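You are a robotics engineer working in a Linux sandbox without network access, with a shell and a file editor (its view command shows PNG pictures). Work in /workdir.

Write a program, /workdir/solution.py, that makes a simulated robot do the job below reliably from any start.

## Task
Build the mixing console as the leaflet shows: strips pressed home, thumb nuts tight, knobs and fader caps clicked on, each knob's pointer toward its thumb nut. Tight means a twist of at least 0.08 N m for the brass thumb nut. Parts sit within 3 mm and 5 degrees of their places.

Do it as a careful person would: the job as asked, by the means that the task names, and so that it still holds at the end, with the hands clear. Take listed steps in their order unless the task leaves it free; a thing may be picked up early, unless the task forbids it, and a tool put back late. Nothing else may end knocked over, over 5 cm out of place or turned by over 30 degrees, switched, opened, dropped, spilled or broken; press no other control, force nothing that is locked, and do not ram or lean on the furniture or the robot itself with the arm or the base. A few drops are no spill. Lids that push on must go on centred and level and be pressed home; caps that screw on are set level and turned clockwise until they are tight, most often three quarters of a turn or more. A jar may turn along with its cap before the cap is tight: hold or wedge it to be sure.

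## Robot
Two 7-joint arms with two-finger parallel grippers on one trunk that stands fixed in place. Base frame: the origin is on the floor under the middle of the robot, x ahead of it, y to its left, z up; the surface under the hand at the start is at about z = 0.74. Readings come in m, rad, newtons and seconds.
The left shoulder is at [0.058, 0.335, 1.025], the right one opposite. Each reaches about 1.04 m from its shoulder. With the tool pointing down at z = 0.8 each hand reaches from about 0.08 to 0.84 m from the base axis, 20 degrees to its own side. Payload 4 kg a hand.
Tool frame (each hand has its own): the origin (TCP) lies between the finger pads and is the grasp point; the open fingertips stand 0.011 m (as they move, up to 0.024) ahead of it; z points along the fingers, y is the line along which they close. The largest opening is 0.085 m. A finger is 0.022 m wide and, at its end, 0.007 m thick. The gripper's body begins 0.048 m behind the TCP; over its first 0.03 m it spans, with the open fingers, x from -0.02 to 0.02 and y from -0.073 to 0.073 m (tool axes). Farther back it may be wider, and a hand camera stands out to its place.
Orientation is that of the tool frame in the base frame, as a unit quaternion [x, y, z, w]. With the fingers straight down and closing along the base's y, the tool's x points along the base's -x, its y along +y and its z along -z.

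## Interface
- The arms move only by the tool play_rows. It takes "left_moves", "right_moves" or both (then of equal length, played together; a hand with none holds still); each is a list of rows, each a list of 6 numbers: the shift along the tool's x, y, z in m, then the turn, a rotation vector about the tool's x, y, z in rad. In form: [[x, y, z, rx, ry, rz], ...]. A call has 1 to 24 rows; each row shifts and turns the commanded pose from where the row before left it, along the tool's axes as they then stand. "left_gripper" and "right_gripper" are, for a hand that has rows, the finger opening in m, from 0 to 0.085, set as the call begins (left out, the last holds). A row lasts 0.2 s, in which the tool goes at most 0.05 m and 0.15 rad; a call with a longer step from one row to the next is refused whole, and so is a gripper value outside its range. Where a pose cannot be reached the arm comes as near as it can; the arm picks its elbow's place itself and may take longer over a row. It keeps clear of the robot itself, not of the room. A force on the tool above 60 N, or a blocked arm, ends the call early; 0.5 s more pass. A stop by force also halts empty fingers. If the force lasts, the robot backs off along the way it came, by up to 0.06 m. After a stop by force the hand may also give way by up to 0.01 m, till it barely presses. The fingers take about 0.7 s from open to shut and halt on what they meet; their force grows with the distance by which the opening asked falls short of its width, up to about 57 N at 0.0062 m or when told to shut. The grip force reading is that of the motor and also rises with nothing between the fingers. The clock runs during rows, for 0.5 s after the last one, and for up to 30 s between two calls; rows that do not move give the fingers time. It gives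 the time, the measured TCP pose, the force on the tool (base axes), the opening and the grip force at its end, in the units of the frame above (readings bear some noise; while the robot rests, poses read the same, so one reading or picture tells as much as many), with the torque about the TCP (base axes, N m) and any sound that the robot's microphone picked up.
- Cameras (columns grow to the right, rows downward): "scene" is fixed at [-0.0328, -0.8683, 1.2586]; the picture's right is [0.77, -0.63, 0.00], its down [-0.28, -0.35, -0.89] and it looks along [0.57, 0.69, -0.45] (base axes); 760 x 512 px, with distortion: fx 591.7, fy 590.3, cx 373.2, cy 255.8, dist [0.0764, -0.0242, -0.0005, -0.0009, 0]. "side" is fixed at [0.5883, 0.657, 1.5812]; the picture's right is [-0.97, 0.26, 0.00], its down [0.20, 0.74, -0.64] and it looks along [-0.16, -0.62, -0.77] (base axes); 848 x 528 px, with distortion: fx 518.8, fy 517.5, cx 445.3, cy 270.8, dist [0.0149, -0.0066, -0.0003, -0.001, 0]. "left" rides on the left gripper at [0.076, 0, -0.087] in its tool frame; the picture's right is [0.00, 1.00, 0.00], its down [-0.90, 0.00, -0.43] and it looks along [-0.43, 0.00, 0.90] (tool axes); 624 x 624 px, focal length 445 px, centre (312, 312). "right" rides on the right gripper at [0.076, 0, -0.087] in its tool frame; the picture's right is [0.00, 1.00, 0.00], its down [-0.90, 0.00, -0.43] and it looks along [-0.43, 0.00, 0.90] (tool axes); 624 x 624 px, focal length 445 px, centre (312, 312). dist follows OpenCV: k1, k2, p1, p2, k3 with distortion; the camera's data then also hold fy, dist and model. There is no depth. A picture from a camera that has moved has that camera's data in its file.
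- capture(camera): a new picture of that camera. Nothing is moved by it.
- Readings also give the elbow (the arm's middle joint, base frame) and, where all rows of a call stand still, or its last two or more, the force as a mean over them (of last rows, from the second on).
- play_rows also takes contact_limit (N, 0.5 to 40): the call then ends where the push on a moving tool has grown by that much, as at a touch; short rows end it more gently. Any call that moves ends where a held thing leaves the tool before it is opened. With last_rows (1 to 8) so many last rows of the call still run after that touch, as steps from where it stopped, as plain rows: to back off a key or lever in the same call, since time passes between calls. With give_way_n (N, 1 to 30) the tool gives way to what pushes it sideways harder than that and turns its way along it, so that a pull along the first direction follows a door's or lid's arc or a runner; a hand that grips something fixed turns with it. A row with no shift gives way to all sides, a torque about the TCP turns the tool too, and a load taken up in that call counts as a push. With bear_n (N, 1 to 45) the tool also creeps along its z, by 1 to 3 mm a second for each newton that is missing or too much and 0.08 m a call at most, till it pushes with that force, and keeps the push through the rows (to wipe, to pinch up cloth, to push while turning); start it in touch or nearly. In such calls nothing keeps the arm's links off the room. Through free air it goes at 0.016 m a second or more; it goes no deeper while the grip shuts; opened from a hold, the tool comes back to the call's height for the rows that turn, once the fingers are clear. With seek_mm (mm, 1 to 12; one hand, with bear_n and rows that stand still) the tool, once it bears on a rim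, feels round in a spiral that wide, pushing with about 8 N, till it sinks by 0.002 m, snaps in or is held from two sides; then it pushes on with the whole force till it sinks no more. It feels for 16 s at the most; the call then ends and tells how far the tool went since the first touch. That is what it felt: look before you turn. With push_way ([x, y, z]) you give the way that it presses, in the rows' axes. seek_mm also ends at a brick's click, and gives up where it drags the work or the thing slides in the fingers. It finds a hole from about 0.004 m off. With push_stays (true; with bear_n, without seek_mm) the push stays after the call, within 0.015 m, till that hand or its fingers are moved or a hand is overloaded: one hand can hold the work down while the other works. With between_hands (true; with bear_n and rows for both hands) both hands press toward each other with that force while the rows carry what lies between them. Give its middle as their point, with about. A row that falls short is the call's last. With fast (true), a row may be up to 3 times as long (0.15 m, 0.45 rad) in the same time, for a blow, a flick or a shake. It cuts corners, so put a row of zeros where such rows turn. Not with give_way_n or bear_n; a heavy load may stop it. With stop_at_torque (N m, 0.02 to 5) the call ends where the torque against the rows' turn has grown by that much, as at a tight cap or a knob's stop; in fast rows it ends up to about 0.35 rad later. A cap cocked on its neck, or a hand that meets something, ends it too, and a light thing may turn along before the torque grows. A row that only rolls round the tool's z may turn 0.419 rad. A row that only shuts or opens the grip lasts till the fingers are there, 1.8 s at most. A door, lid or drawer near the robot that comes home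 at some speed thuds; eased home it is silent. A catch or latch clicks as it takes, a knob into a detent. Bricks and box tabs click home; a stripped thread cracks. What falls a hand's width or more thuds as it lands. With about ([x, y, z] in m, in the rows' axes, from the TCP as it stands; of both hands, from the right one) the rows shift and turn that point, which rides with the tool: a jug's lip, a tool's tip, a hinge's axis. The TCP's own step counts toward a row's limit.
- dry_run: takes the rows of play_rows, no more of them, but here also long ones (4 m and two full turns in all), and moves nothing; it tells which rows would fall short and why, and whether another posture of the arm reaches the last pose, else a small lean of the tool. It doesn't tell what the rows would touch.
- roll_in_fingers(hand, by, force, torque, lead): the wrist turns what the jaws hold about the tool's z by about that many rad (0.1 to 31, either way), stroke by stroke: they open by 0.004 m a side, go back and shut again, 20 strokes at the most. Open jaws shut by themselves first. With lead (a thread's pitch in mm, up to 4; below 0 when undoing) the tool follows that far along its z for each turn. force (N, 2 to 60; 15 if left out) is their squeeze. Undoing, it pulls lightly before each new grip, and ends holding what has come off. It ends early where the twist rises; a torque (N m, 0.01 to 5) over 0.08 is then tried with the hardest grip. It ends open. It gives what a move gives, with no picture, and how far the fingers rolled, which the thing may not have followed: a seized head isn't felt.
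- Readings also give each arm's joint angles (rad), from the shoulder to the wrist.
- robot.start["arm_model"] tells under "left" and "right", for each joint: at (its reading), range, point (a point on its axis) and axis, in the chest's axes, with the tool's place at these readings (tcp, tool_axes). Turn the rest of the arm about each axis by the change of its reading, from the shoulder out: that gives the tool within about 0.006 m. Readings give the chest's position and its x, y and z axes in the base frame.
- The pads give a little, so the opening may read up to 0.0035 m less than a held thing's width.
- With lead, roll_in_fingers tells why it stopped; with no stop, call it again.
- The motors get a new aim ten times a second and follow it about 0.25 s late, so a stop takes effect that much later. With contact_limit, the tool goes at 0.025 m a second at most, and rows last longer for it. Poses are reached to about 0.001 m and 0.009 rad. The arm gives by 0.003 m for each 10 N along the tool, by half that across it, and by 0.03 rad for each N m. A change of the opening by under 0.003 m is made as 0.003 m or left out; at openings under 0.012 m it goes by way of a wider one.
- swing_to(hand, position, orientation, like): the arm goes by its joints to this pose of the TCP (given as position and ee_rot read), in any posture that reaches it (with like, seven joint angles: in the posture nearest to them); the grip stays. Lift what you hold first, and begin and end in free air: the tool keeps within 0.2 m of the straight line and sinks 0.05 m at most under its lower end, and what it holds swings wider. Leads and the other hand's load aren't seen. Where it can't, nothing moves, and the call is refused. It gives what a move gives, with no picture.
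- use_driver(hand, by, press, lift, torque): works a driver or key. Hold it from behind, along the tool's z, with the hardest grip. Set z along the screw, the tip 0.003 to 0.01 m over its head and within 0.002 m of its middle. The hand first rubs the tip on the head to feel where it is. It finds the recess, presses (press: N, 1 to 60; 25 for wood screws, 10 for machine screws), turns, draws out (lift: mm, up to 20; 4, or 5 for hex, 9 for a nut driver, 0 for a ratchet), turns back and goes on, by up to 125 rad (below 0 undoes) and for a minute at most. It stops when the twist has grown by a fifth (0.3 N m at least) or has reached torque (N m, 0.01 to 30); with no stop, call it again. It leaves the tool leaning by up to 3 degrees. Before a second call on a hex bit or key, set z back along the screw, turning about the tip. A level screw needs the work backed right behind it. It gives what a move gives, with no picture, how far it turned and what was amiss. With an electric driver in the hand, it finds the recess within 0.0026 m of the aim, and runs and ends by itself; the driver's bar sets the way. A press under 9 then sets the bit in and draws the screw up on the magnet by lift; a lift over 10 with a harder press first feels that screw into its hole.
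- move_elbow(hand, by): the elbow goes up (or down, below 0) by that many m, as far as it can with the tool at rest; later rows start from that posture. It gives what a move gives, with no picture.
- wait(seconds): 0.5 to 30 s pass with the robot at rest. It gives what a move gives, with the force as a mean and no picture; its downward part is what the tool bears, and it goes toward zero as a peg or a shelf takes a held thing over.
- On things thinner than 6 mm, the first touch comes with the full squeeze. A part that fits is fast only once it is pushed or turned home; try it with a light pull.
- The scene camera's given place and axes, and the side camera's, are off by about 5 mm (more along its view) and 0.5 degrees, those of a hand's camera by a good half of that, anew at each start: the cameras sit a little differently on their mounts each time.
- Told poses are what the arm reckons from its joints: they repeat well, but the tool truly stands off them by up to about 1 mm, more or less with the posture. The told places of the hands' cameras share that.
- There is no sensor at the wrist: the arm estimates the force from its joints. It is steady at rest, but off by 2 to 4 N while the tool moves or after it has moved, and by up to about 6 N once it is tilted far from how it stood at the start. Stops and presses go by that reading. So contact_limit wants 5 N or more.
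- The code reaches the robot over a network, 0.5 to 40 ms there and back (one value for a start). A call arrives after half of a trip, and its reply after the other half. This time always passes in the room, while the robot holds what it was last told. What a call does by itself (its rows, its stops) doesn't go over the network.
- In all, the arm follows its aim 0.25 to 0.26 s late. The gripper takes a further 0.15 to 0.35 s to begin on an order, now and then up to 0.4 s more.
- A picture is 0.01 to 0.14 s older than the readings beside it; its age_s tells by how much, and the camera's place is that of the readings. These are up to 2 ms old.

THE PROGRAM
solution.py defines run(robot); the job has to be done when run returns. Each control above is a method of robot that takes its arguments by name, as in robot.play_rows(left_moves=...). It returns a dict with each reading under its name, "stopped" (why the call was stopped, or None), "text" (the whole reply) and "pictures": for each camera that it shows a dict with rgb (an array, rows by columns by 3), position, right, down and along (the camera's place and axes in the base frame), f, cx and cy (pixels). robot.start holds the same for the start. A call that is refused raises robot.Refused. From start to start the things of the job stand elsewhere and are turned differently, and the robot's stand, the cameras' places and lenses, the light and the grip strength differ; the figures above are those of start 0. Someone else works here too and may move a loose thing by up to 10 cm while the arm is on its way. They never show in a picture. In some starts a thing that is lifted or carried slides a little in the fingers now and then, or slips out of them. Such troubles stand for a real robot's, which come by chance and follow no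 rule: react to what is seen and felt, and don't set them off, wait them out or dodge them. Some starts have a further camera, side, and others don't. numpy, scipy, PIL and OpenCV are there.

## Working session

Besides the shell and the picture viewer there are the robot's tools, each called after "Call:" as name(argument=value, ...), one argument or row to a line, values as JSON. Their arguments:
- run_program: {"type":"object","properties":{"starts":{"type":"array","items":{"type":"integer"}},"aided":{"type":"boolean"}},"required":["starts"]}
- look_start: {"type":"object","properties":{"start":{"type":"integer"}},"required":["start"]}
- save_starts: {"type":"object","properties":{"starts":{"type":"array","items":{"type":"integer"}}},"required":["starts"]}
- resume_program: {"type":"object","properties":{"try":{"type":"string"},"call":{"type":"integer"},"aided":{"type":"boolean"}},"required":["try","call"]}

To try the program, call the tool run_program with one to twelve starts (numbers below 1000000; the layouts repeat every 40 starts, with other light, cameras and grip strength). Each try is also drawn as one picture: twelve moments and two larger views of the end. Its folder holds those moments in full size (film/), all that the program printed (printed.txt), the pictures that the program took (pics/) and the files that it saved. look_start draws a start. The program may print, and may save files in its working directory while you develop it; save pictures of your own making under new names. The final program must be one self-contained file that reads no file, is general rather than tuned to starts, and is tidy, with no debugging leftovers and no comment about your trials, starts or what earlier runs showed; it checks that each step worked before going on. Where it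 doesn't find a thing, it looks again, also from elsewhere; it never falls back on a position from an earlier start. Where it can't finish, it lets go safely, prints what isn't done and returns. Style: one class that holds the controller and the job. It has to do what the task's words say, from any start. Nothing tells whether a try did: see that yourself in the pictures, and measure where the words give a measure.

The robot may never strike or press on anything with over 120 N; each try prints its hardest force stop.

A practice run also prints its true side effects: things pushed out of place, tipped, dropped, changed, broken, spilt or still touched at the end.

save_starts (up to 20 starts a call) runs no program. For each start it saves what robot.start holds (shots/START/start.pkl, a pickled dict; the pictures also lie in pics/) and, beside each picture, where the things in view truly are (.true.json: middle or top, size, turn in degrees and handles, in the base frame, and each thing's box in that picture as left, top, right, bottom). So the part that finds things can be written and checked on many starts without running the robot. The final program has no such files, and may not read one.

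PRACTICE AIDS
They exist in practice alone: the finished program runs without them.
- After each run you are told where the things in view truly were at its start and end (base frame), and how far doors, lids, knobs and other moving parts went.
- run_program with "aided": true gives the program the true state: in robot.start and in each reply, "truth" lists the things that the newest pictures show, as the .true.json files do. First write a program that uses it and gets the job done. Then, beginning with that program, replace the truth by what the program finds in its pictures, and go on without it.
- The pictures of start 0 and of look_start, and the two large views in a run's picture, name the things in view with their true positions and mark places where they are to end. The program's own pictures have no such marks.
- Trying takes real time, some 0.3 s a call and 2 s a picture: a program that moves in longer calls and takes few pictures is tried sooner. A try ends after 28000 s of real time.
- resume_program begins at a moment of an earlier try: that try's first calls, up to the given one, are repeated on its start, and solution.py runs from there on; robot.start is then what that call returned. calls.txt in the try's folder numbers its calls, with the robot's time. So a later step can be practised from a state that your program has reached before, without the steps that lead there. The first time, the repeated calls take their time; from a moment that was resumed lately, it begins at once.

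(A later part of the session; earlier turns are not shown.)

```bash
cd /workdir; ls runs/004_start0 runs/004_start0/*/; cut -c1-400 runs/004_start0/printed.txt; cat runs/004_start0/calls.txt | cut -c1-200 | head
```

```text
runs/004_start0:
calls.txt
cap.pkl
cap.png
film
film.png
frame.pkl
frame.png
frame2.pkl
frame2.png
leaf.pkl
leaf.png
leafa0.pkl
leafa0.png
leafa1.pkl
leafa1.png
leafa2.pkl
leafa2.png
leafb0.pkl
leafb0.png
leafb1.pkl
leafb1.png
leafb2.pkl
leafb2.png
nut.pkl
nut.png
pics
printed.txt
solution.py
strip.pkl
strip.png
strip2.pkl
strip2.png
strip3.pkl
strip3.png

runs/004_start0/film/:
00_0s.png
01_6s.png
02_6s.png
03_11s.png
04_11s.png
05_17s.png
06_17s.png
07_24s.png
08_24s.png
09_30s.png
10_30s.png
11_30s.png

runs/004_start0/pics/:
000_left.json
000_left.png
000_right.json
000_right.png
000_scene.json
000_scene.png
000_side.json
000_side.png
003_right.json
003_right.png
006_right.json
006_right.png
008_right.json
008_right.png
010_right.json
010_right.png
012_right.json
012_right.png
015_right.json
015_right.png
017_right.json
017_right.png
021_right.json
021_right.png
023_right.json
023_right.png
025_right.json
025_right.png
028_right.json
028_right.png
030_right.json
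030_right.png
032_right.json
032_right.png
035_right.json
035_right.png
dict_keys(['stopped', 'text', 'time_s', 'left_position', 'left_ee_rot', 'left_wrist_force', 'left_moment', 'left_width', 'left_grasp_force', 'left_joint angles', 'left_elbow', 'right_position', 'right_ee_rot', 'right_wrist_force', 'right_moment', 'right_width', 'right_grasp_force', 'right_joint angles', 'right_elbow', 'chest position', 'chest axes', 'truth', 'pictures', 'arm_model']) [{'name': 'co
['Refused', 'start']
goto left [0.35 0.45 1.1 ] err [-0.2  0.2  0.7] [-0.23 -0.23  0.  ] None [-1.607, 0.466, -1.766, 1.655, 0.452, 1.58, 2.965] []
time_s: 2.7
left_position: [0.3498, 0.4502, 1.1007]
left_ee_rot: [0.0, 1.0, -0.002, 0.002]
left_wrist_force: [1.3, -0.4, -1.1]
left_moment: [0.06, 0.07, 0.05]
left_width: 0.0851
left_grasp_force: 0.1
left_joint angles: [-1.607, 0.466, -1.766, 1.655, 0.452, 1.58, 2.965]
left_elbow: [0.0402, 0.513, 1.404]
right_position: [0.4261, -0.1731, 1.1018]
right_ee_rot: [0.001, 1.0, 0.0, 0.0]
right_wrist_force: [1.0, 0.7, -0.7]
right_moment: [-0.03, 0.08, -0.14]
right_width: 0.0851
right_grasp_force: 0.0
right_joint angles: [-0.206, 0.298, -0.84, 1.428, 0.22, 1.511, 2.517]
right_elbow: [0.1751, -0.3621, 1.4281]
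left joints allow a turn about the tool's z of: [0.698, -6.283]
chest position: [-0.0, 0.0001, 1.0248]
chest axes: [[1.0, 0.0001, 0.0], [-0.0001, 1.0, 0.0001], [0.0, -0.0001, 1.0]]
dict_keys(['stopped', 'text', 'time_s', 'left_position', 'left_ee_rot', 'left_wrist_force', 'left_moment', 'left_width', 'left_grasp_force', 'left_joint angles', 'left_elbow', 'right_position', 'right_ee_rot', 'right_wrist_force', 'right_moment', 'right_width', 'right_grasp_force', 'right_joint angles', 'right_elbow', "left joints allow a turn about the tool's z of", 'chest position', 'chest axes'
goto right [ 0.6675 -0.09    1.0407] err [-0.2  1.2  0.6] [-0.2   0.28  0.3 ] None [0.145, 0.585, -0.614, 1.328, 0.787, 0.962, 2.196] []
taken
dict_keys(['stopped', 'text', 'taken', 'truth', 'pictures'])
[{'name': 'console frame', 'centre': [0.587, -0.094, 0.772], 'size': [0.252, 0.209, 0.064], 'yaw': -89.0, 'tilt': 0, 'foot_top_z': [0.74, 0.804]}, {'name': 'red channel strip', 'centre': [0.434, -0.517, 0.76], 'size': [0.041, 0.18, 0.065], 'yaw': 179.0, 'tilt': 84, 'foot_top_z': [0.736, 0.783]}, {'name': 'yellow channel strip', 'centre': [0.63, 0.101, 0.772], 'size': [0.041, 0.18, 0.065], 'yaw': -
goto right [ 0.8022 -0.2     0.9943] err [-0.1 -0.2 -0.2] [ 0.25 -0.19 -0.05] None [-0.051, 0.831, -0.621, 1.049, 0.773, 0.904, 2.513] []
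goto right [ 0.7622 -0.2     0.9043] err [ 0.  -0.6  0.1] [ 0.03 -0.19 -0.11] None [-0.033, 0.813, -0.503, 1.365, 0.888, 0.63, 2.276] []
goto right [ 0.8022 -0.09    0.9943] err [-1.   0.9 -1.5] [ 0.06 -0.05 -0.22] None [0.192, 0.909, -0.56, 0.86, 0.798, 1.026, 2.409] []
goto right [ 0.7622 -0.09    0.9043] err [ 1.3 -0.7  2.1] [ 0.02 -0.19  0.36] None [0.19, 0.88, -0.469, 1.201, 0.892, 0.754, 2.175] []
goto right [0.8022 0.02   0.9943] err [-0.1 -0.2 -2.8] [-0.3   0.39 -0.2 ] None [0.449, 1.087, -0.511, 0.436, 0.801, 1.237, 2.438] []
goto right [0.7622 0.02   0.9043] err [ 0.4 -0.6  1.1] [ 0.17 -0.3  -0.19] None [0.394, 1.004, -0.476, 0.93, 0.906, 0.929, 2.124] []
goto right [ 0.5 -0.1  1. ] err [0.7 0.2 1.1] [ 0.11 -0.34  0.34] None [0.038, 0.595, -0.775, 1.356, 0.415, 1.349, 2.334] []
goto right [ 0.6182 -0.094   0.9488] err [-20.3  -2.1   7.7] [-0.19 -3.76 -0.31] None [0.319, 1.145, -0.183, 0.295, 0.017, 2.059, 2.716] []
[{'name': 'console frame', 'centre': [0.587, -0.094, 0.772], 'size': [0.252, 0.209, 0.064], 'yaw': -89.0, 'tilt': 0, 'foot_top_z': [0.74, 0.804]}, {'name': 'red channel strip', 'centre': [0.434, -0.517, 0.76], 'size': [0.041, 0.18, 0.065], 'yaw': 179.0, 'tilt': 84, 'foot_top_z': [0.736, 0.783]}, {'name': 'yellow channel strip', 'centre': [0.63, 0.101, 0.772], 'size': [0.041, 0.18, 0.065], 'yaw': -
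goto right [ 0.5344 -0.094   0.9222] err [-0.2  0.6  0. ] [ 0.11 -0.35  0.01] None [0.307, 0.56, -0.311, 1.557, 0.311, 0.929, 2.409] []
goto right [ 0.6572 -0.266   0.8688] err [-5.6  7.2  1.8] [ 0.05 -1.43  0.22] None [0.087, 1.321, -0.113, 0.176, 0.059, 2.061, 3.023] []
goto right [ 0.626  -0.2993  0.868 ] err [13.4 26.2  0.7] [-18.65  18.49 -54.42] None [-0.253, 1.484, -1.911, 0.881, 1.576, 2.047, 3.053] []
goto right [ 0.439  -0.517   0.8728] err [ 1.1 -1.   0.7] [ 0.23  0.27 -0.03] None [-1.052, 1.239, -1.573, 1.581, 1.11, 1.782, 2.599] []
goto right [ 0.4225 -0.39    0.8154] err [-0.3  0.3 -0.6] [-0.45 -0.23  0.15] None [-0.904, 1.274, -1.546, 1.925, 1.185, 1.531, 2.154] []
[{'name': 'console frame', 'centre': [0.587, -0.094, 0.772], 'size': [0.252, 0.209, 0.064], 'yaw': -89.0, 'tilt': 0, 'foot_top_z': [0.74, 0.804]}, {'name': 'red channel strip', 'centre': [0.434, -0.517, 0.76], 'size': [0.041, 0.18, 0.065], 'yaw': 179.0, 'tilt': 84, 'foot_top_z': [0.736, 0.783]}, {'name': 'yellow channel strip', 'centre': [0.63, 0.101, 0.772], 'size': [0.041, 0.18, 0.065], 'yaw': -
goto right [ 0.5825 -0.36    0.8154] err [-0.7 -0.6 -0.3] [0.25 0.12 0.21] None [-0.597, 1.332, -1.459, 1.33, 1.215, 1.632, 2.433] []
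[{'name': 'console frame', 'centre': [0.587, -0.094, 0.772], 'size': [0.252, 0.209, 0.064], 'yaw': -89.0, 'tilt': 0, 'foot_top_z': [0.74, 0.804]}, {'name': 'red channel strip', 'centre': [0.434, -0.517, 0.76], 'size': [0.041, 0.18, 0.065], 'yaw': 179.0, 'tilt': 84, 'foot_top_z': [0.736, 0.783]}, {'name': 'yellow channel strip', 'centre': [0.63, 0.101, 0.772], 'size': [0.041, 0.18, 0.065], 'yaw': -
1 2.7 s play_rows
2 4.4 s play_rows
3 4.4 s capture
4 5.9 s play_rows
5 5.9 s capture
6 7.2 s play_rows
7 7.2 s capture
8 8.7 s play_rows
9 8.7 s capture
10 9.8 s play_rows
```

View /workdir/runs/004_start0/film.png

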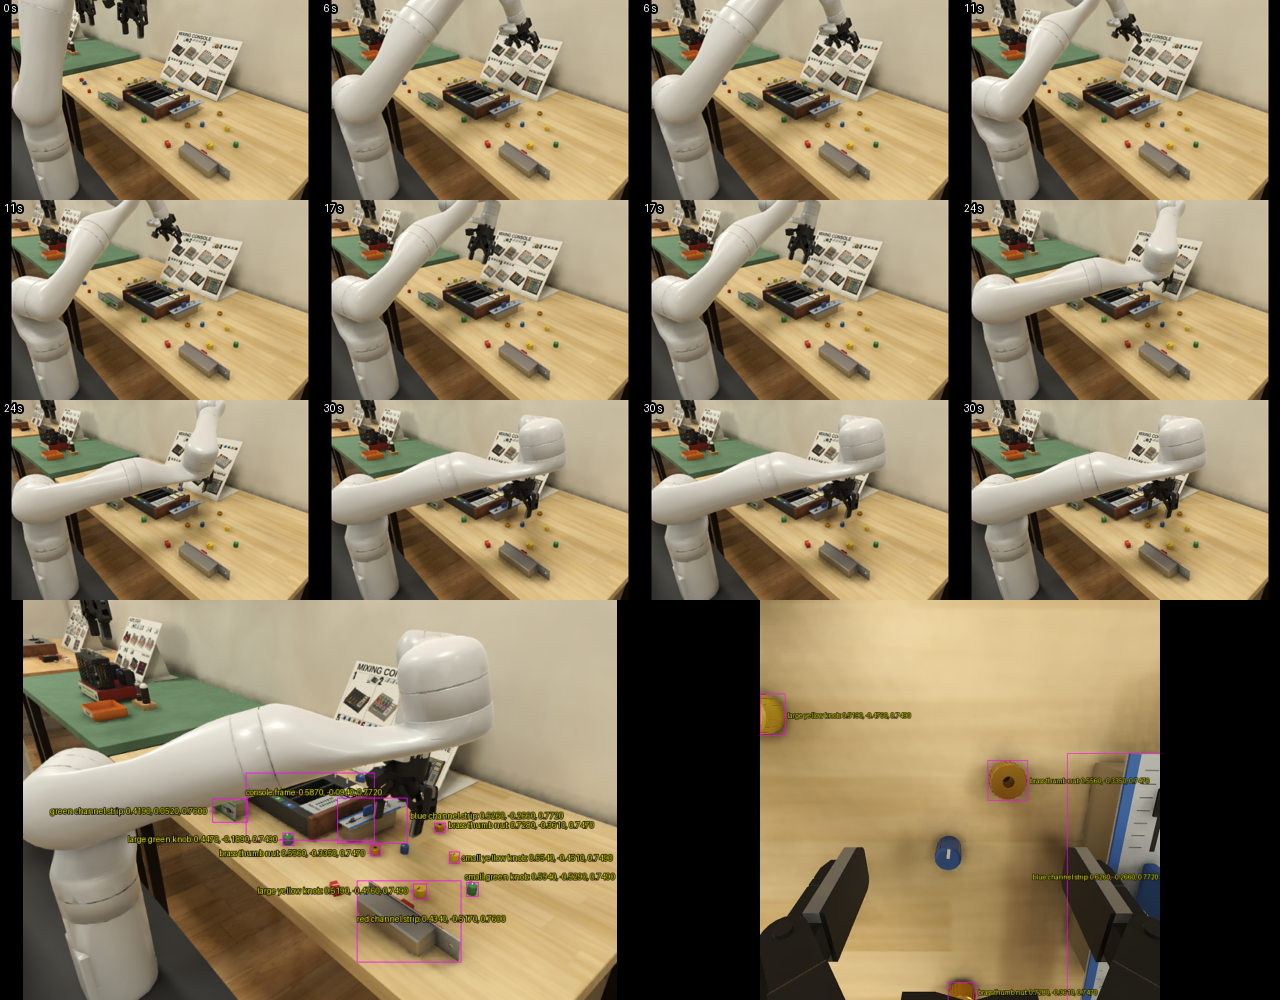

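```bash
cd /workdir; cat > dev/mont.py <<'E'
import sys,cv2,numpy as np
# mont.py out cols scale rot files...
out,cols,sc,rot=sys.argv[1],int(sys.argv[2]),float(sys.argv[3]),int(sys.argv[4])
ims=[]
for f in sys.argv[5:]:
    im=cv2.imread(f)
    if rot: im=im[::-1,::-1].copy()
    im=cv2.resize(im,None,fx=sc,fy=sc,interpolation=cv2.INTER_CUBIC if sc>1 else cv2.INTER_AREA)
    cv2.putText(im,f.split('/')[-1][:-4],(3,14),0,0.5,(255,0,255),1)
    ims.append(im)
h=max(i.shape[0] for i in ims);w=max(i.shape[1] for i in ims)
rows=(len(ims)+cols-1)//cols
o=np.zeros((rows*h,cols*w,3),np.uint8)
for k,i in enumerate(ims): o[k//cols*h:k//cols*h+i.shape[0],k%cols*w:k%cols*w+i.shape[1]]=i
cv2.imwrite(out,o)
E
cd runs/004_start0; python3 ../../dev/mont.py /workdir/dev/m.png 3 1 1 leafa2.png leafa1.png leafa0.png leafb2.png leafb1.png leafb0.png;  python3 ../../dev/mont.py /workdir/dev/m2.png 3 1 1 frame.png frame2.png strip.png strip2.png strip3.png cap.png
```

```text
(no output)
```

View /workdir/dev/m.png

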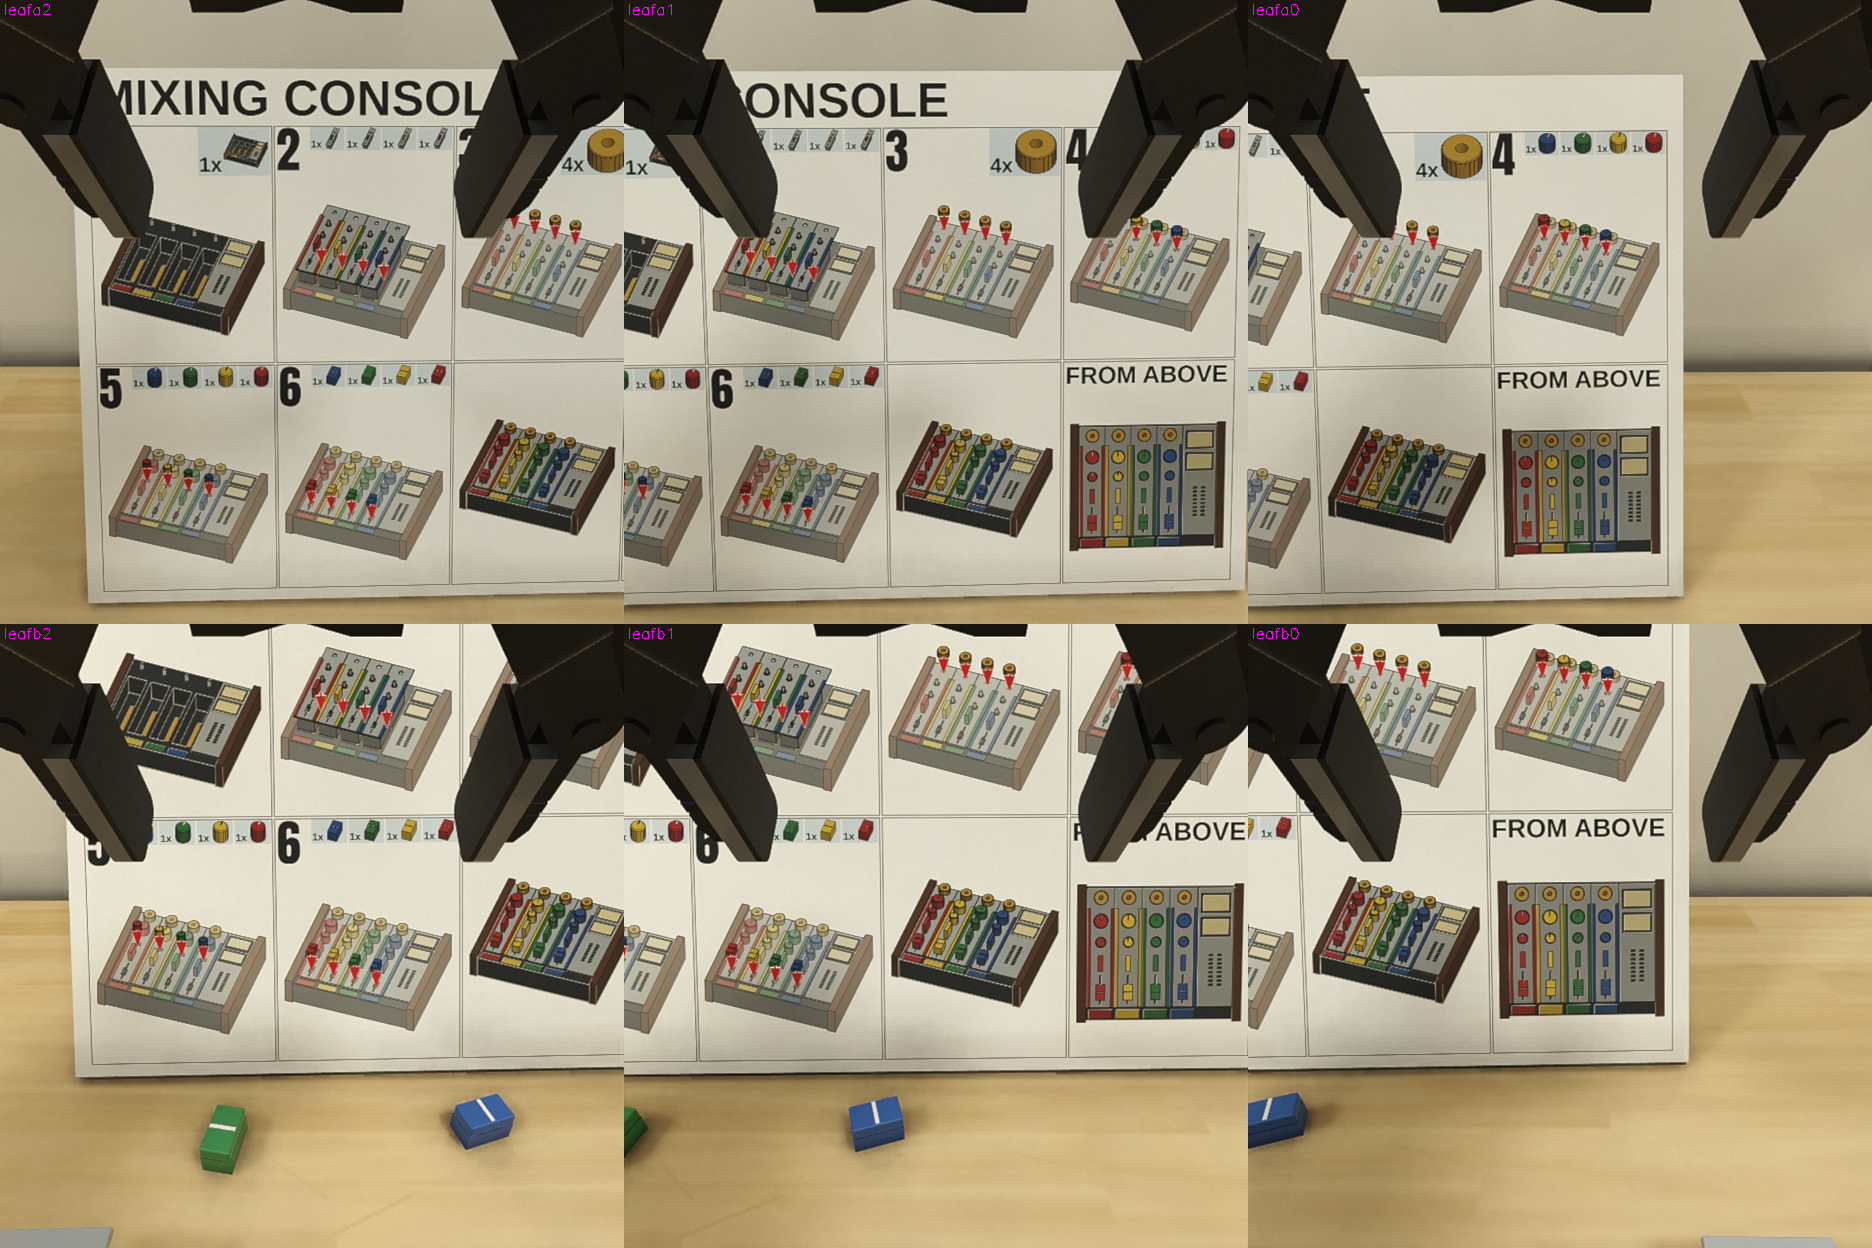

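View /workdir/dev/m2.png

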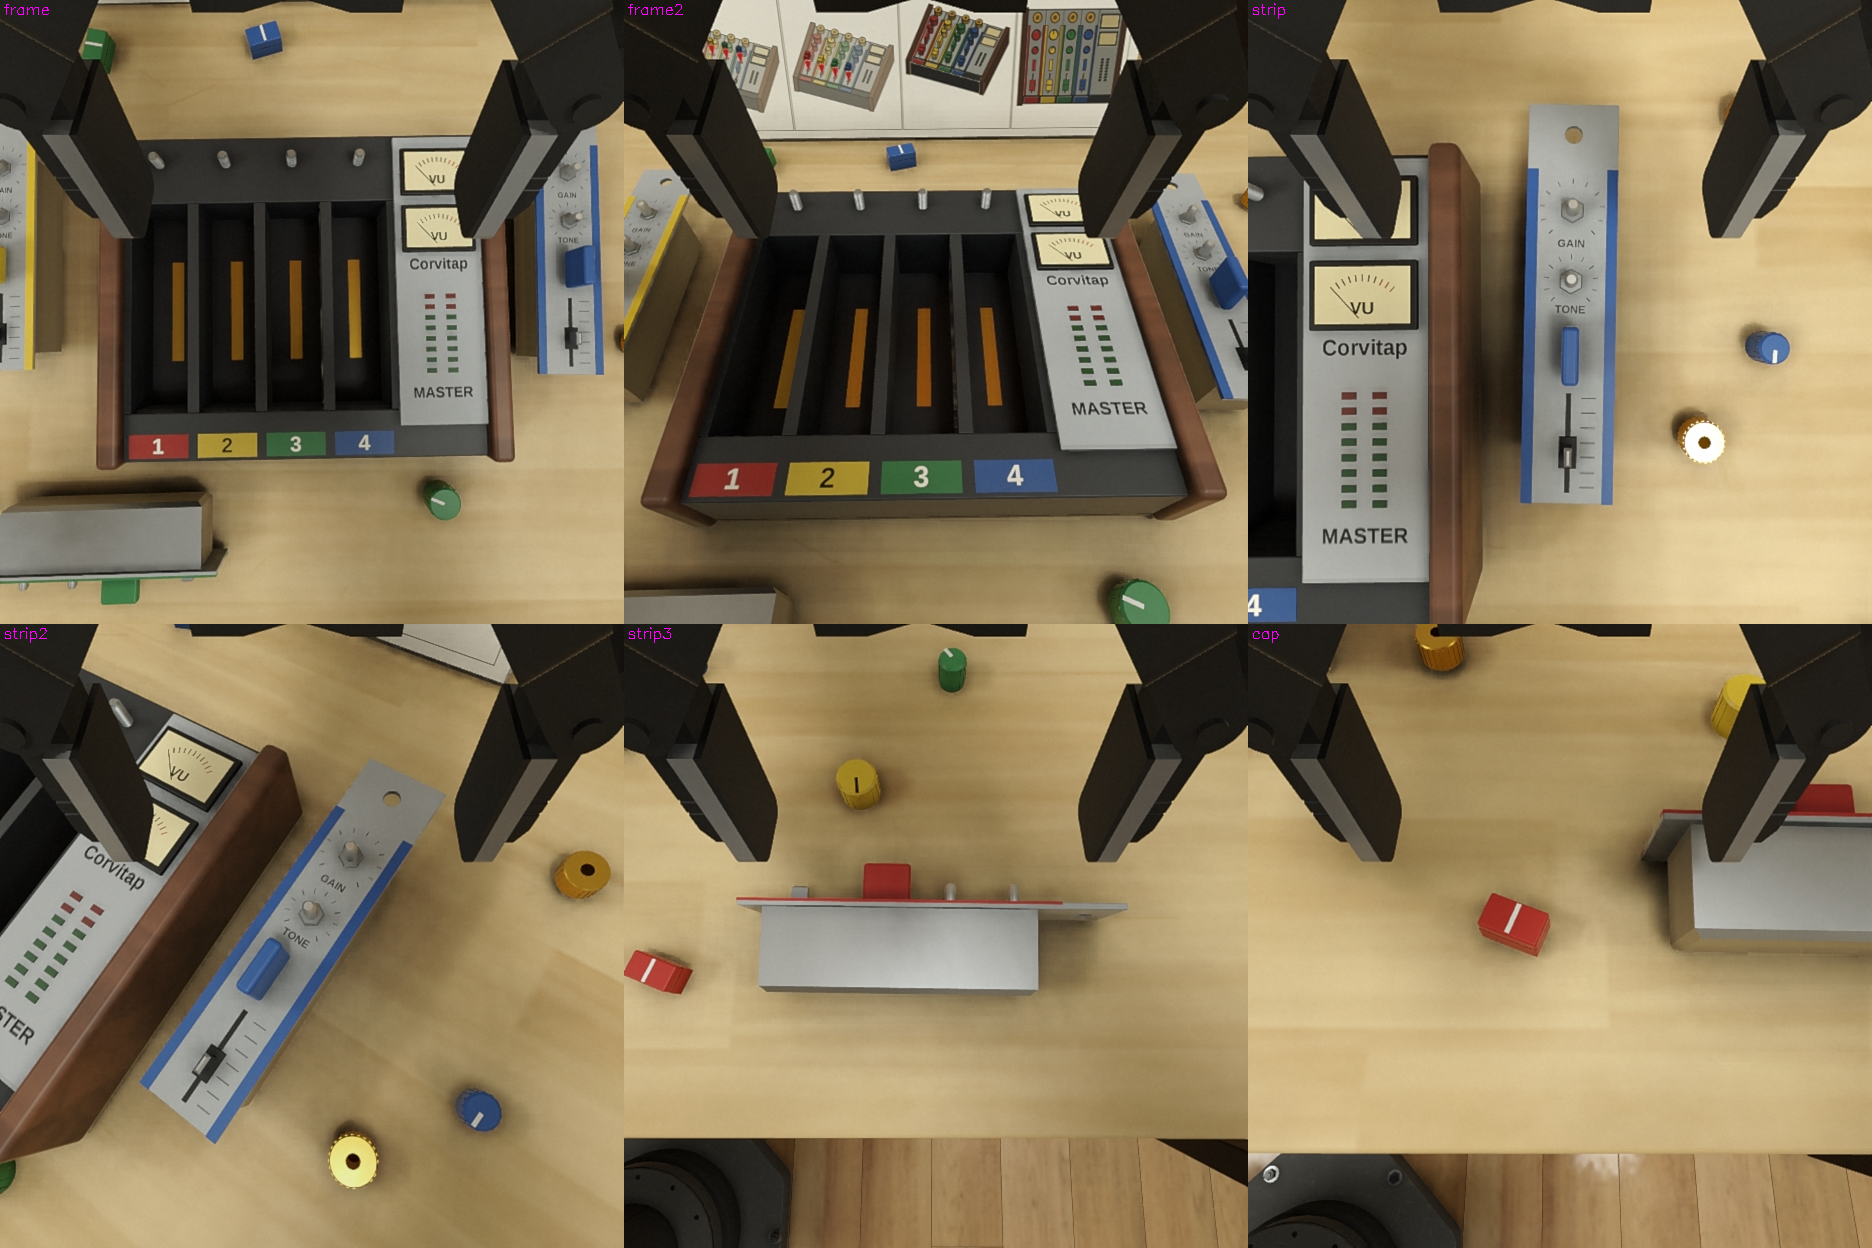

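```bash
cd /workdir; cat > dev/reach.py <<'E'
import json,pickle,numpy as np
from scipy.spatial.transform import Rotation as Rot
S=np.array([[0.058,0.335],[0.058,-0.335]])
for s in range(40):
    th=json.load(open(f'shots/{s}/pics/000_scene.true.json'))['things']
    d=pickle.load(open(f'shots/{s}/start.pkl','rb'))
    f=th[0]; a=np.radians(f['yaw']); R=np.array([[np.cos(a),-np.sin(a)],[np.sin(a),np.cos(a)]])
    out=[]
    for X in(-0.088,-0.044,0,0.044):
        for Y in(0.09,-0.055):
            p=np.array(f['centre'][:2])+R@[X,Y]
            out.append('%d/%d'%tuple(np.round(np.linalg.norm(S-p,axis=1)*100)))
    small=[np.linalg.norm(S-np.array(t['centre'][:2]),axis=1).min() for t in th[5:]]
    st=[np.linalg.norm(S-np.array(t['centre'][:2]),axis=1).min() for t in th[1:5]]
    xs=[t['centre'][0] for t in th[5:]]; ys=[t['centre'][1] for t in th[5:]]
    print(s,int(f['yaw']),' '.join(out),'| small %.2f %.2f strips %.2f'%(min(small),max(small),max(st)),'x %.2f %.2f y %.2f %.2f'%(min(xs),max(xs),min(ys),max(ys)),max(t['tilt'] for t in th[5:]))
for s in range(8):
    d=pickle.load(open(f'shots/{s}/start.pkl','rb'))
    for h in('left','right'):
        R=Rot.from_quat(d[h+'_ee_rot']).as_matrix(); p=d['pictures'][h]
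        print(s,h,np.round(R.T@(p['position']-d[h+'_position'])*1000,1),np.round(R.T@p['along'],4),np.round(R.T@p['right'],4),p['f'],p['cx'],p['cy'],p['rgb'].shape,p.get('dist'))
E
python3 dev/reach.py; python3 dev/mont.py dev/m.png 4 0.75 1 shots/{1,2,3,8,11,14,20,37}/pics/000_right.png
```

```text
0 -89 70/70 58/58 73/68 61/55 75/66 64/53 78/65 67/51 | small 0.36 0.68 strips 0.62 x 0.40 0.73 y -0.53 0.41 0
1 -1 54/61 62/52 58/64 66/56 62/68 69/60 66/71 73/64 | small 0.38 0.80 strips 0.67 x 0.38 0.85 y -0.39 0.43 0
2 -97 63/67 49/56 64/64 52/53 66/61 54/50 69/59 57/47 | small 0.32 0.69 strips 0.64 x 0.35 0.71 y -0.54 0.31 0
3 -177 68/61 60/68 65/57 56/65 61/53 52/61 58/50 49/58 | small 0.36 0.65 strips 0.65 x 0.41 0.71 y -0.52 0.47 0
4 -13 42/57 48/44 46/59 52/47 50/61 56/50 54/64 59/53 | small 0.31 0.60 strips 0.64 x 0.32 0.65 y -0.46 0.52 0
5 -87 65/71 53/58 68/68 56/56 70/67 59/54 73/65 62/52 | small 0.32 0.77 strips 0.68 x 0.38 0.82 y -0.48 0.46 0
6 -1 35/53 45/41 38/55 48/44 42/58 51/47 46/61 54/51 | small 0.26 0.67 strips 0.49 x 0.31 0.73 y -0.42 0.47 0
7 -88 54/70 41/60 56/67 43/57 58/65 46/54 60/62 49/51 | small 0.24 0.63 strips 0.51 x 0.28 0.64 y -0.33 0.57 0
8 -88 65/75 52/64 67/73 54/61 69/71 57/58 71/69 59/56 | small 0.33 0.72 strips 0.75 x 0.39 0.78 y -0.50 0.53 0
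9 -90 60/76 46/65 61/73 48/62 63/70 50/59 65/68 53/56 | small 0.32 0.69 strips 0.59 x 0.36 0.75 y -0.47 0.50 0
10 6 51/61 61/54 55/65 64/58 59/68 67/62 62/72 70/66 | small 0.44 0.74 strips 0.76 x 0.49 0.79 y -0.51 0.49 0
11 89 53/49 64/61 50/52 62/63 48/55 60/66 45/58 58/68 | small 0.37 0.71 strips 0.64 x 0.42 0.75 y -0.44 0.53 0
12 -90 62/72 49/61 64/69 51/58 66/67 54/55 68/65 57/52 | small 0.31 0.67 strips 0.64 x 0.36 0.69 y -0.48 0.53 0
13 -82 57/73 45/61 60/70 48/58 62/68 51/56 64/66 54/53 | small 0.29 0.78 strips 0.75 x 0.34 0.83 y -0.37 0.47 0
14 3 59/69 67/61 63/72 70/65 67/76 74/69 71/80 77/74 | small 0.42 0.80 strips 0.68 x 0.48 0.86 y -0.46 0.44 0
15 173 61/60 56/70 57/57 52/68 53/54 47/65 50/51 43/62 | small 0.28 0.74 strips 0.54 x 0.31 0.78 y -0.41 0.49 0
16 175 78/57 70/63 75/53 66/59 72/49 62/56 68/45 59/52 | small 0.43 0.83 strips 0.67 x 0.48 0.88 y -0.57 0.29 0
17 8 38/63 48/53 42/66 51/57 46/69 54/61 50/73 58/64 | small 0.38 0.71 strips 0.70 x 0.41 0.74 y -0.35 0.57 0
18 3 45/49 57/40 49/52 59/44 52/55 62/48 55/59 65/52 | small 0.24 0.65 strips 0.52 x 0.30 0.70 y -0.49 0.37 0
19 -16 50/65 54/52 54/67 58/55 59/69 62/58 63/72 66/61 | small 0.38 0.74 strips 0.57 x 0.43 0.78 y -0.47 0.53 0
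20 -88 72/77 59/65 74/75 61/62 76/73 64/60 78/72 67/58 | small 0.42 0.88 strips 0.87 x 0.47 0.94 y -0.58 0.48 0
21 -90 62/62 51/50 65/60 54/48 67/58 57/45 70/56 60/43 | small 0.29 0.66 strips 0.54 x 0.35 0.71 y -0.58 0.39 0
22 -92 64/64 52/53 66/62 55/50 69/60 58/47 72/58 61/45 | small 0.27 0.76 strips 0.57 x 0.32 0.81 y -0.56 0.36 0
23 -93 77/77 64/64 79/75 66/62 81/73 68/60 83/71 71/58 | small 0.38 0.79 strips 0.59 x 0.39 0.84 y -0.61 0.35 0
24 -95 65/65 53/53 67/62 55/50 70/60 58/48 72/58 61/45 | small 0.35 0.76 strips 0.55 x 0.40 0.81 y -0.47 0.42 0
25 -92 68/77 54/66 69/75 56/63 71/72 58/60 73/70 60/58 | small 0.30 0.79 strips 0.56 x 0.31 0.85 y -0.44 0.40 0
26 90 52/49 63/61 49/52 61/63 46/55 59/66 44/58 57/68 | small 0.35 0.72 strips 0.57 x 0.40 0.77 y -0.46 0.48 0
27 -90 64/69 52/57 66/67 54/55 68/64 57/52 71/63 60/50 | small 0.33 0.66 strips 0.71 x 0.38 0.69 y -0.54 0.43 0
28 -90 66/66 54/54 69/64 57/52 71/62 60/49 74/61 63/47 | small 0.31 0.67 strips 0.61 x 0.34 0.73 y -0.56 0.37 0
29 -92 65/74 51/63 66/71 53/60 68/69 56/57 70/67 58/55 | small 0.38 0.75 strips 0.81 x 0.42 0.79 y -0.46 0.40 0
30 -179 57/60 51/69 54/56 47/66 50/53 43/63 47/50 39/61 | small 0.39 0.74 strips 0.67 x 0.35 0.73 y -0.42 0.62 0
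31 4 43/48 55/39 46/51 57/42 49/54 60/46 53/58 62/50 | small 0.32 0.70 strips 0.57 x 0.36 0.73 y -0.52 0.50 0
32 1 35/60 44/48 39/62 47/51 43/65 51/55 48/68 54/58 | small 0.32 0.69 strips 0.64 x 0.35 0.75 y -0.38 0.50 0
33 -3 41/53 51/42 45/56 54/45 48/58 57/49 52/61 60/52 | small 0.30 0.69 strips 0.72 x 0.35 0.68 y -0.54 0.48 0
34 -177 68/64 60/71 65/60 57/67 61/56 53/64 58/52 49/61 | small 0.36 0.73 strips 0.75 x 0.41 0.76 y -0.44 0.47 0
35 -86 69/78 56/66 71/76 58/63 73/74 61/61 75/72 63/59 | small 0.34 0.77 strips 0.59 x 0.40 0.82 y -0.47 0.53 0
36 -87 64/82 50/71 65/79 52/68 67/77 53/65 68/74 56/62 | small 0.35 0.78 strips 0.57 x 0.39 0.81 y -0.35 0.59 0
37 0 59/71 66/63 63/75 69/67 67/78 73/71 71/82 77/75 | small 0.40 0.85 strips 0.73 x 0.45 0.91 y -0.29 0.57 0
38 -90 66/66 54/54 68/64 57/51 71/62 60/49 73/60 63/47 | small 0.34 0.75 strips 0.59 x 0.36 0.80 y -0.55 0.45 0
39 -89 57/63 45/52 59/61 48/49 61/58 51/46 64/56 54/44 | small 0.31 0.63 strips 0.51 x 0.33 0.68 y -0.55 0.52 0
0 left [ 76.8  -0.2 -85.1] [-4.290e-01  5.000e-04  9.033e-01] [ 8.e-04  1.e+00 -2.e-04] 444.9 312.0 312.0 (624, 624, 3) None
0 right [ 76.3   0.5 -86.1] [-4.296e-01 -2.000e-04  9.030e-01] [-9.e-04  1.e+00 -1.e-04] 444.9 312.0 312.0 (624, 624, 3) None
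1 left [ 76.3   0.9 -85. ] [-4.311e-01 -4.000e-04  9.023e-01] [-1.7e-03  1.0e+00 -4.0e-04] 444.9 312.0 312.0 (624, 624, 3) None
1 right [ 76.3  -0.1 -86.5] [-0.431   0.001   0.9024] [-3.0e-04  1.0e+00 -1.2e-03] 444.9 312.0 312.0 (624, 624, 3) None
2 left [ 75.6  -0.4 -85.2] [-0.4306  0.0036  0.9025] [ 0.0037  1.     -0.0023] 444.9 312.0 312.0 (624, 624, 3) None
2 right [ 76.4  -0.2 -86.2] [-0.431   0.0021  0.9023] [ 0.0025  1.     -0.0012] 444.9 312.0 312.0 (624, 624, 3) None
3 left [ 76.4   0.5 -85.2] [-4.294e-01 -6.000e-04  9.031e-01] [-7.e-04  1.e+00  4.e-04] 444.9 312.0 312.0 (624, 624, 3) None
3 right [ 76.    0.8 -85.9] [-4.301e-01 -3.000e-04  9.028e-01] [-9.e-04  1.e+00 -1.e-04] 444.9 312.0 312.0 (624, 624, 3) None
4 left [ 75.7   0.4 -85.2] [-4.311e-01  3.000e-04  9.023e-01] [-3.e-04  1.e+00 -5.e-04] 444.9 312.0 312.0 (624, 624, 3) None
4 right [ 76.2  -0.4 -85.8] [-0.4321  0.001   0.9019] [ 7.e-04  1.e+00 -7.e-04] 444.9 312.0 312.0 (624, 624, 3) None
5 left [ 75.5  -0.9 -85. ] [-4.286e-01 -3.000e-04  9.036e-01] [-3.e-04  1.e+00  2.e-04] 444.9 312.0 312.0 (624, 624, 3) None
5 right [ 76.5  -0.5 -86. ] [-4.292e-01 -1.000e-04  9.032e-01] [1.4e-03 1.0e+00 7.0e-04] 444.9 312.0 312.0 (624, 624, 3) None
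6 left [ 76.5   0.4 -85.6] [-0.4279 -0.0014  0.9038] [-7.0e-04  1.0e+00  1.2e-03] 444.9 312.0 312.0 (624, 624, 3) None
6 right [ 76.    0.2 -86.2] [-0.429  -0.0019  0.9033] [-0.0013  1.      0.0014] 444.9 312.0 312.0 (624, 624, 3) None
7 left [ 77.   -0.1 -85.1] [-4.301e-01 -5.000e-04  9.028e-01] [9.e-04 1.e+00 9.e-04] 444.9 312.0 312.0 (624, 624, 3) None
7 right [ 76.2   0.3 -86.1] [-0.4299 -0.      0.9029] [5.e-04 1.e+00 3.e-04] 444.9 312.0 312.0 (624, 624, 3) None
```

View /workdir/dev/m.png

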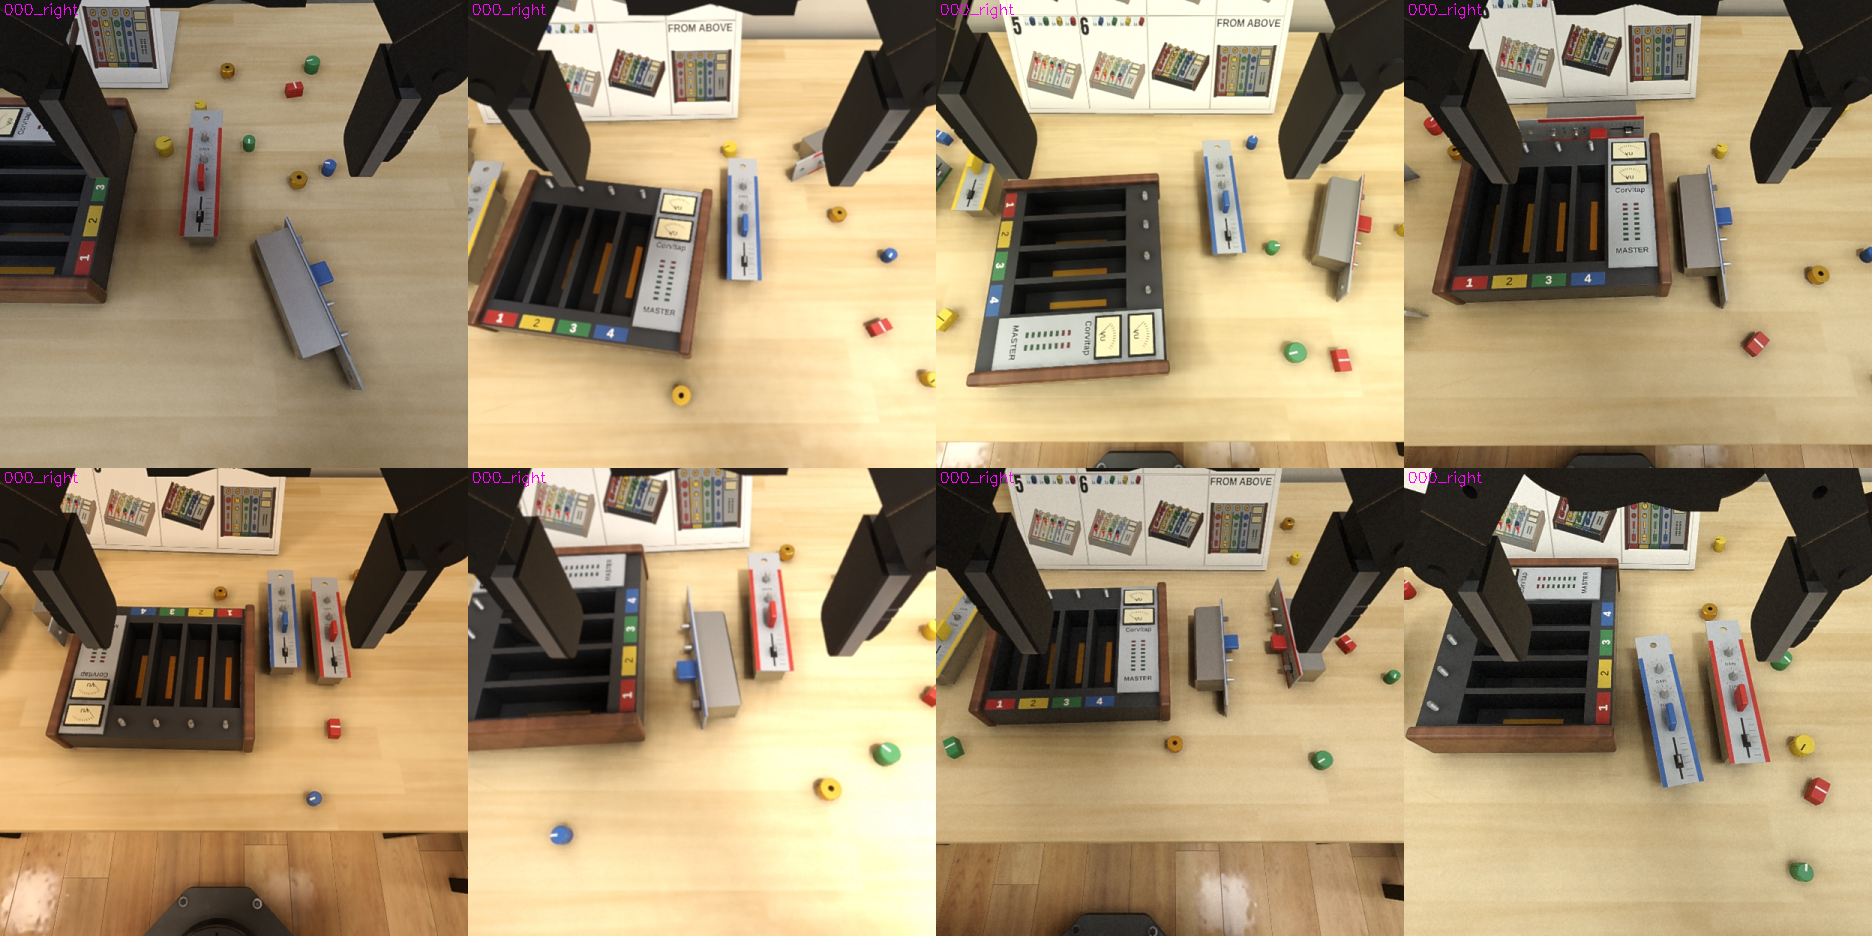

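```bash
cd /workdir; cat > dev/base.py <<'E'
import numpy as np, cv2, pickle, json, time
from scipy.spatial.transform import Rotation as Rot
np.set_printoptions(suppress=True,linewidth=200)
def rot(v): return cv2.Rodrigues(np.array(v,float))[0]
def rvec(R): return Rot.from_matrix(R).as_rotvec()
def down(yaw, pitch=0.0):
    R0=np.array([[-1,0,0],[0,1,0],[0,0,-1.]])
    return rot([0,0,yaw])@R0@rot([0,pitch,0])
CAM=np.array([0.076,0,-0.087]); CAMR=np.array([[0,1,0],[-0.903,0,-0.4296],[-0.4296,0,0.903]]).T
class B:
    def __init__(s,robot):
        s.r=robot; s.last=robot.start; s.n=0; s.model=robot.start.get('arm_model') or MODEL
        s.chest=np.array(robot.start['chest position'])
    def fk(s,h,q):
        m=s.model[h]; R=np.eye(3); t=s.chest.copy(); ax=[];pt=[]
        for a,p,at,qi in zip(np.array(m['axis']),np.array(m['point']),m['at'],q):
            ax.append(R@a);pt.append(R@p+t)
            Rj=rot(a*(qi-at)); t=t+R@(p-Rj@p); R=R@Rj
        return R@m['tcp']+t,R@np.array(m['tool_axes']).T,np.array(ax),np.array(pt)
    def ik(s,h,p,R,q3=-0.2):
        m=s.model[h]; lim=np.array(m['range']); sg=1 if h=='left' else -1
        q=np.array([0,0.7,q3,1.4,0,1.1,0.])
        for it in range(60):
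            p1,R1,ax,pt=s.fk(h,q)
            if it==0:
                q[0]+=(np.arctan2(*(p-pt[1])[1::-1])-np.arctan2(*(p1-pt[1])[1::-1]))*ax[0,2]
                p1,R1,ax,pt=s.fk(h,q); q[6]+=np.arctan2(np.cross(R1[:,0],R[:,0])@ax[6],R1[:,0]@R[:,0]); continue
            e=np.r_[p-p1,0.3*rvec(R@R1.T)]
            if np.abs(e).max()<2e-4: return q
            J=np.vstack([np.cross(ax,p1-pt).T,0.3*ax.T]); J[:,2]=0
            d=J.T@np.linalg.solve(J@J.T+1e-4*np.eye(6),e)
            q=q+d*min(1,0.4/np.abs(d).max()); q[6]=(q[6]+np.pi)%(2*np.pi)-np.pi
            q[:6]=np.clip(q[:6],lim[:6,0]+0.02,lim[:6,1]-0.02)
        return None
    def pose(s,h):
        return np.array(s.last[h+'_position']),Rot.from_quat(s.last[h+'_ee_rot']).as_matrix()
    def call(s,name,**k):
        o=getattr(s.r,name)(**k)
        if 'left_position' in o: s.last=o
        return o
    def report(s,tag,h,p,R,o,t0):
        p1,R1=s.pose(h)
        print(tag,h,np.round(p,4),'err',np.round((p1-p)*1000,1),np.round(np.degrees(rvec(R1@R.T)),2),o['stopped'],o[h+'_joint angles'],'F',o[h+'_wrist_force'],'w',o[h+'_width'],o[h+'_grasp_force'],'t',o['time_s'],'real %.1f'%(time.time()-t0))
    def swing(s,h,p,R):
        p=np.array(p,float); q=s.ik(h,p,R); t0=time.time()
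        if q is None: print('no ik',p); return None
        try: o=s.call('swing_to',hand=h,position=p.tolist(),orientation=Rot.from_matrix(R).as_quat().tolist(),like=np.clip(q,-3.05,3.05).tolist())
        except s.r.Refused as e: print('refused',e,np.round(q,2)); return None
        s.report('swing',h,p,R,o,t0); print('    ik',np.round(q,3))
        return o
    def goto(s,h,p,R,grip=None,step=0.045,hold=0,**k):
        p0,R0=s.pose(h); p=np.array(p,float); t0=time.time()
        rv=rvec(R0.T@R)
        n=max(1,int(np.ceil(max(np.linalg.norm(p-p0)/step,np.linalg.norm(rv)/0.14))))
        rows=[];Rc=R0
        for i in range(n):
            rows.append([float(v) for v in list(Rc.T@(p-p0)/n)+list(rv/n)]); Rc=Rc@rot(rv/n)
        rows+=[[0.0]*6]*hold
        for i in range(0,len(rows),24):
            a={h+'_moves':rows[i:i+24]}
            if grip is not None: a[h+'_gripper']=grip
            o=s.call('play_rows',**a,**k)
        s.report('goto',h,p,R,o,t0)
        return o
    def still(s,h,n=1,grip=None,**k):
        a={h+'_moves':[[0.0]*6]*n}; t0=time.time(); p,R=s.pose(h)
        if grip is not None: a[h+'_gripper']=grip
        o=s.call('play_rows',**a,**k); s.report('still',h,p,R,o,t0); return o
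    def look(s,h,target,dist,yaw,tilt=0.444,name=None):
        R=down(yaw,0.444-tilt)
        along=R@CAMR[:,2]
        p=np.array(target)-along*dist-R@CAM
        if s.swing(h,p,R) is None: return None
        return s.snap(h,name)
    def snap(s,h,name=None):
        t0=time.time()
        o=s.r.capture(camera=h)
        pic=o['pictures'][h]
        if name:
            cv2.imwrite(name+'.png',pic['rgb'][:,:,::-1]); pickle.dump(dict(pic,truth=o.get('truth'),tcp=s.pose(h) if h in('left','right') else None,reading={k:v for k,v in s.last.items() if k not in('pictures','truth')}),open(name+'.pkl','wb'))
        return o
E
cat dev/base.py > solution.py; cat >> solution.py <<'E'
def run(robot):
    b=B(robot)
    o=b.swing('left',[0.3,0.55,1.0],down(0))
    print(o['text'])
    n=0
    for tgt,d in (([0.587,-0.094,0.78],0.30),([0.587,-0.094,0.78],0.22),([0.626,-0.266,0.78],0.19)):
        for yaw in np.arange(8)*np.pi/4:
            b.look('right',tgt,d,yaw,0.444,'v%02d'%n); n+=1
    for yaw in (0,1.57,3.14,-1.57):
        b.look('right',[0.587,-0.094,0.78],0.3,yaw,0.9,'v%02d'%n); n+=1
        b.look('right',[0.434,-0.5,0.76],0.22,yaw,0.6,'v%02d'%n); n+=1
    for g in (0.06,0.04,0.03,0.02,0.01,0.0):
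        b.still('right',1,g); b.snap('right','g%02d'%(g*1000))
E
```

```text
(no output)
```

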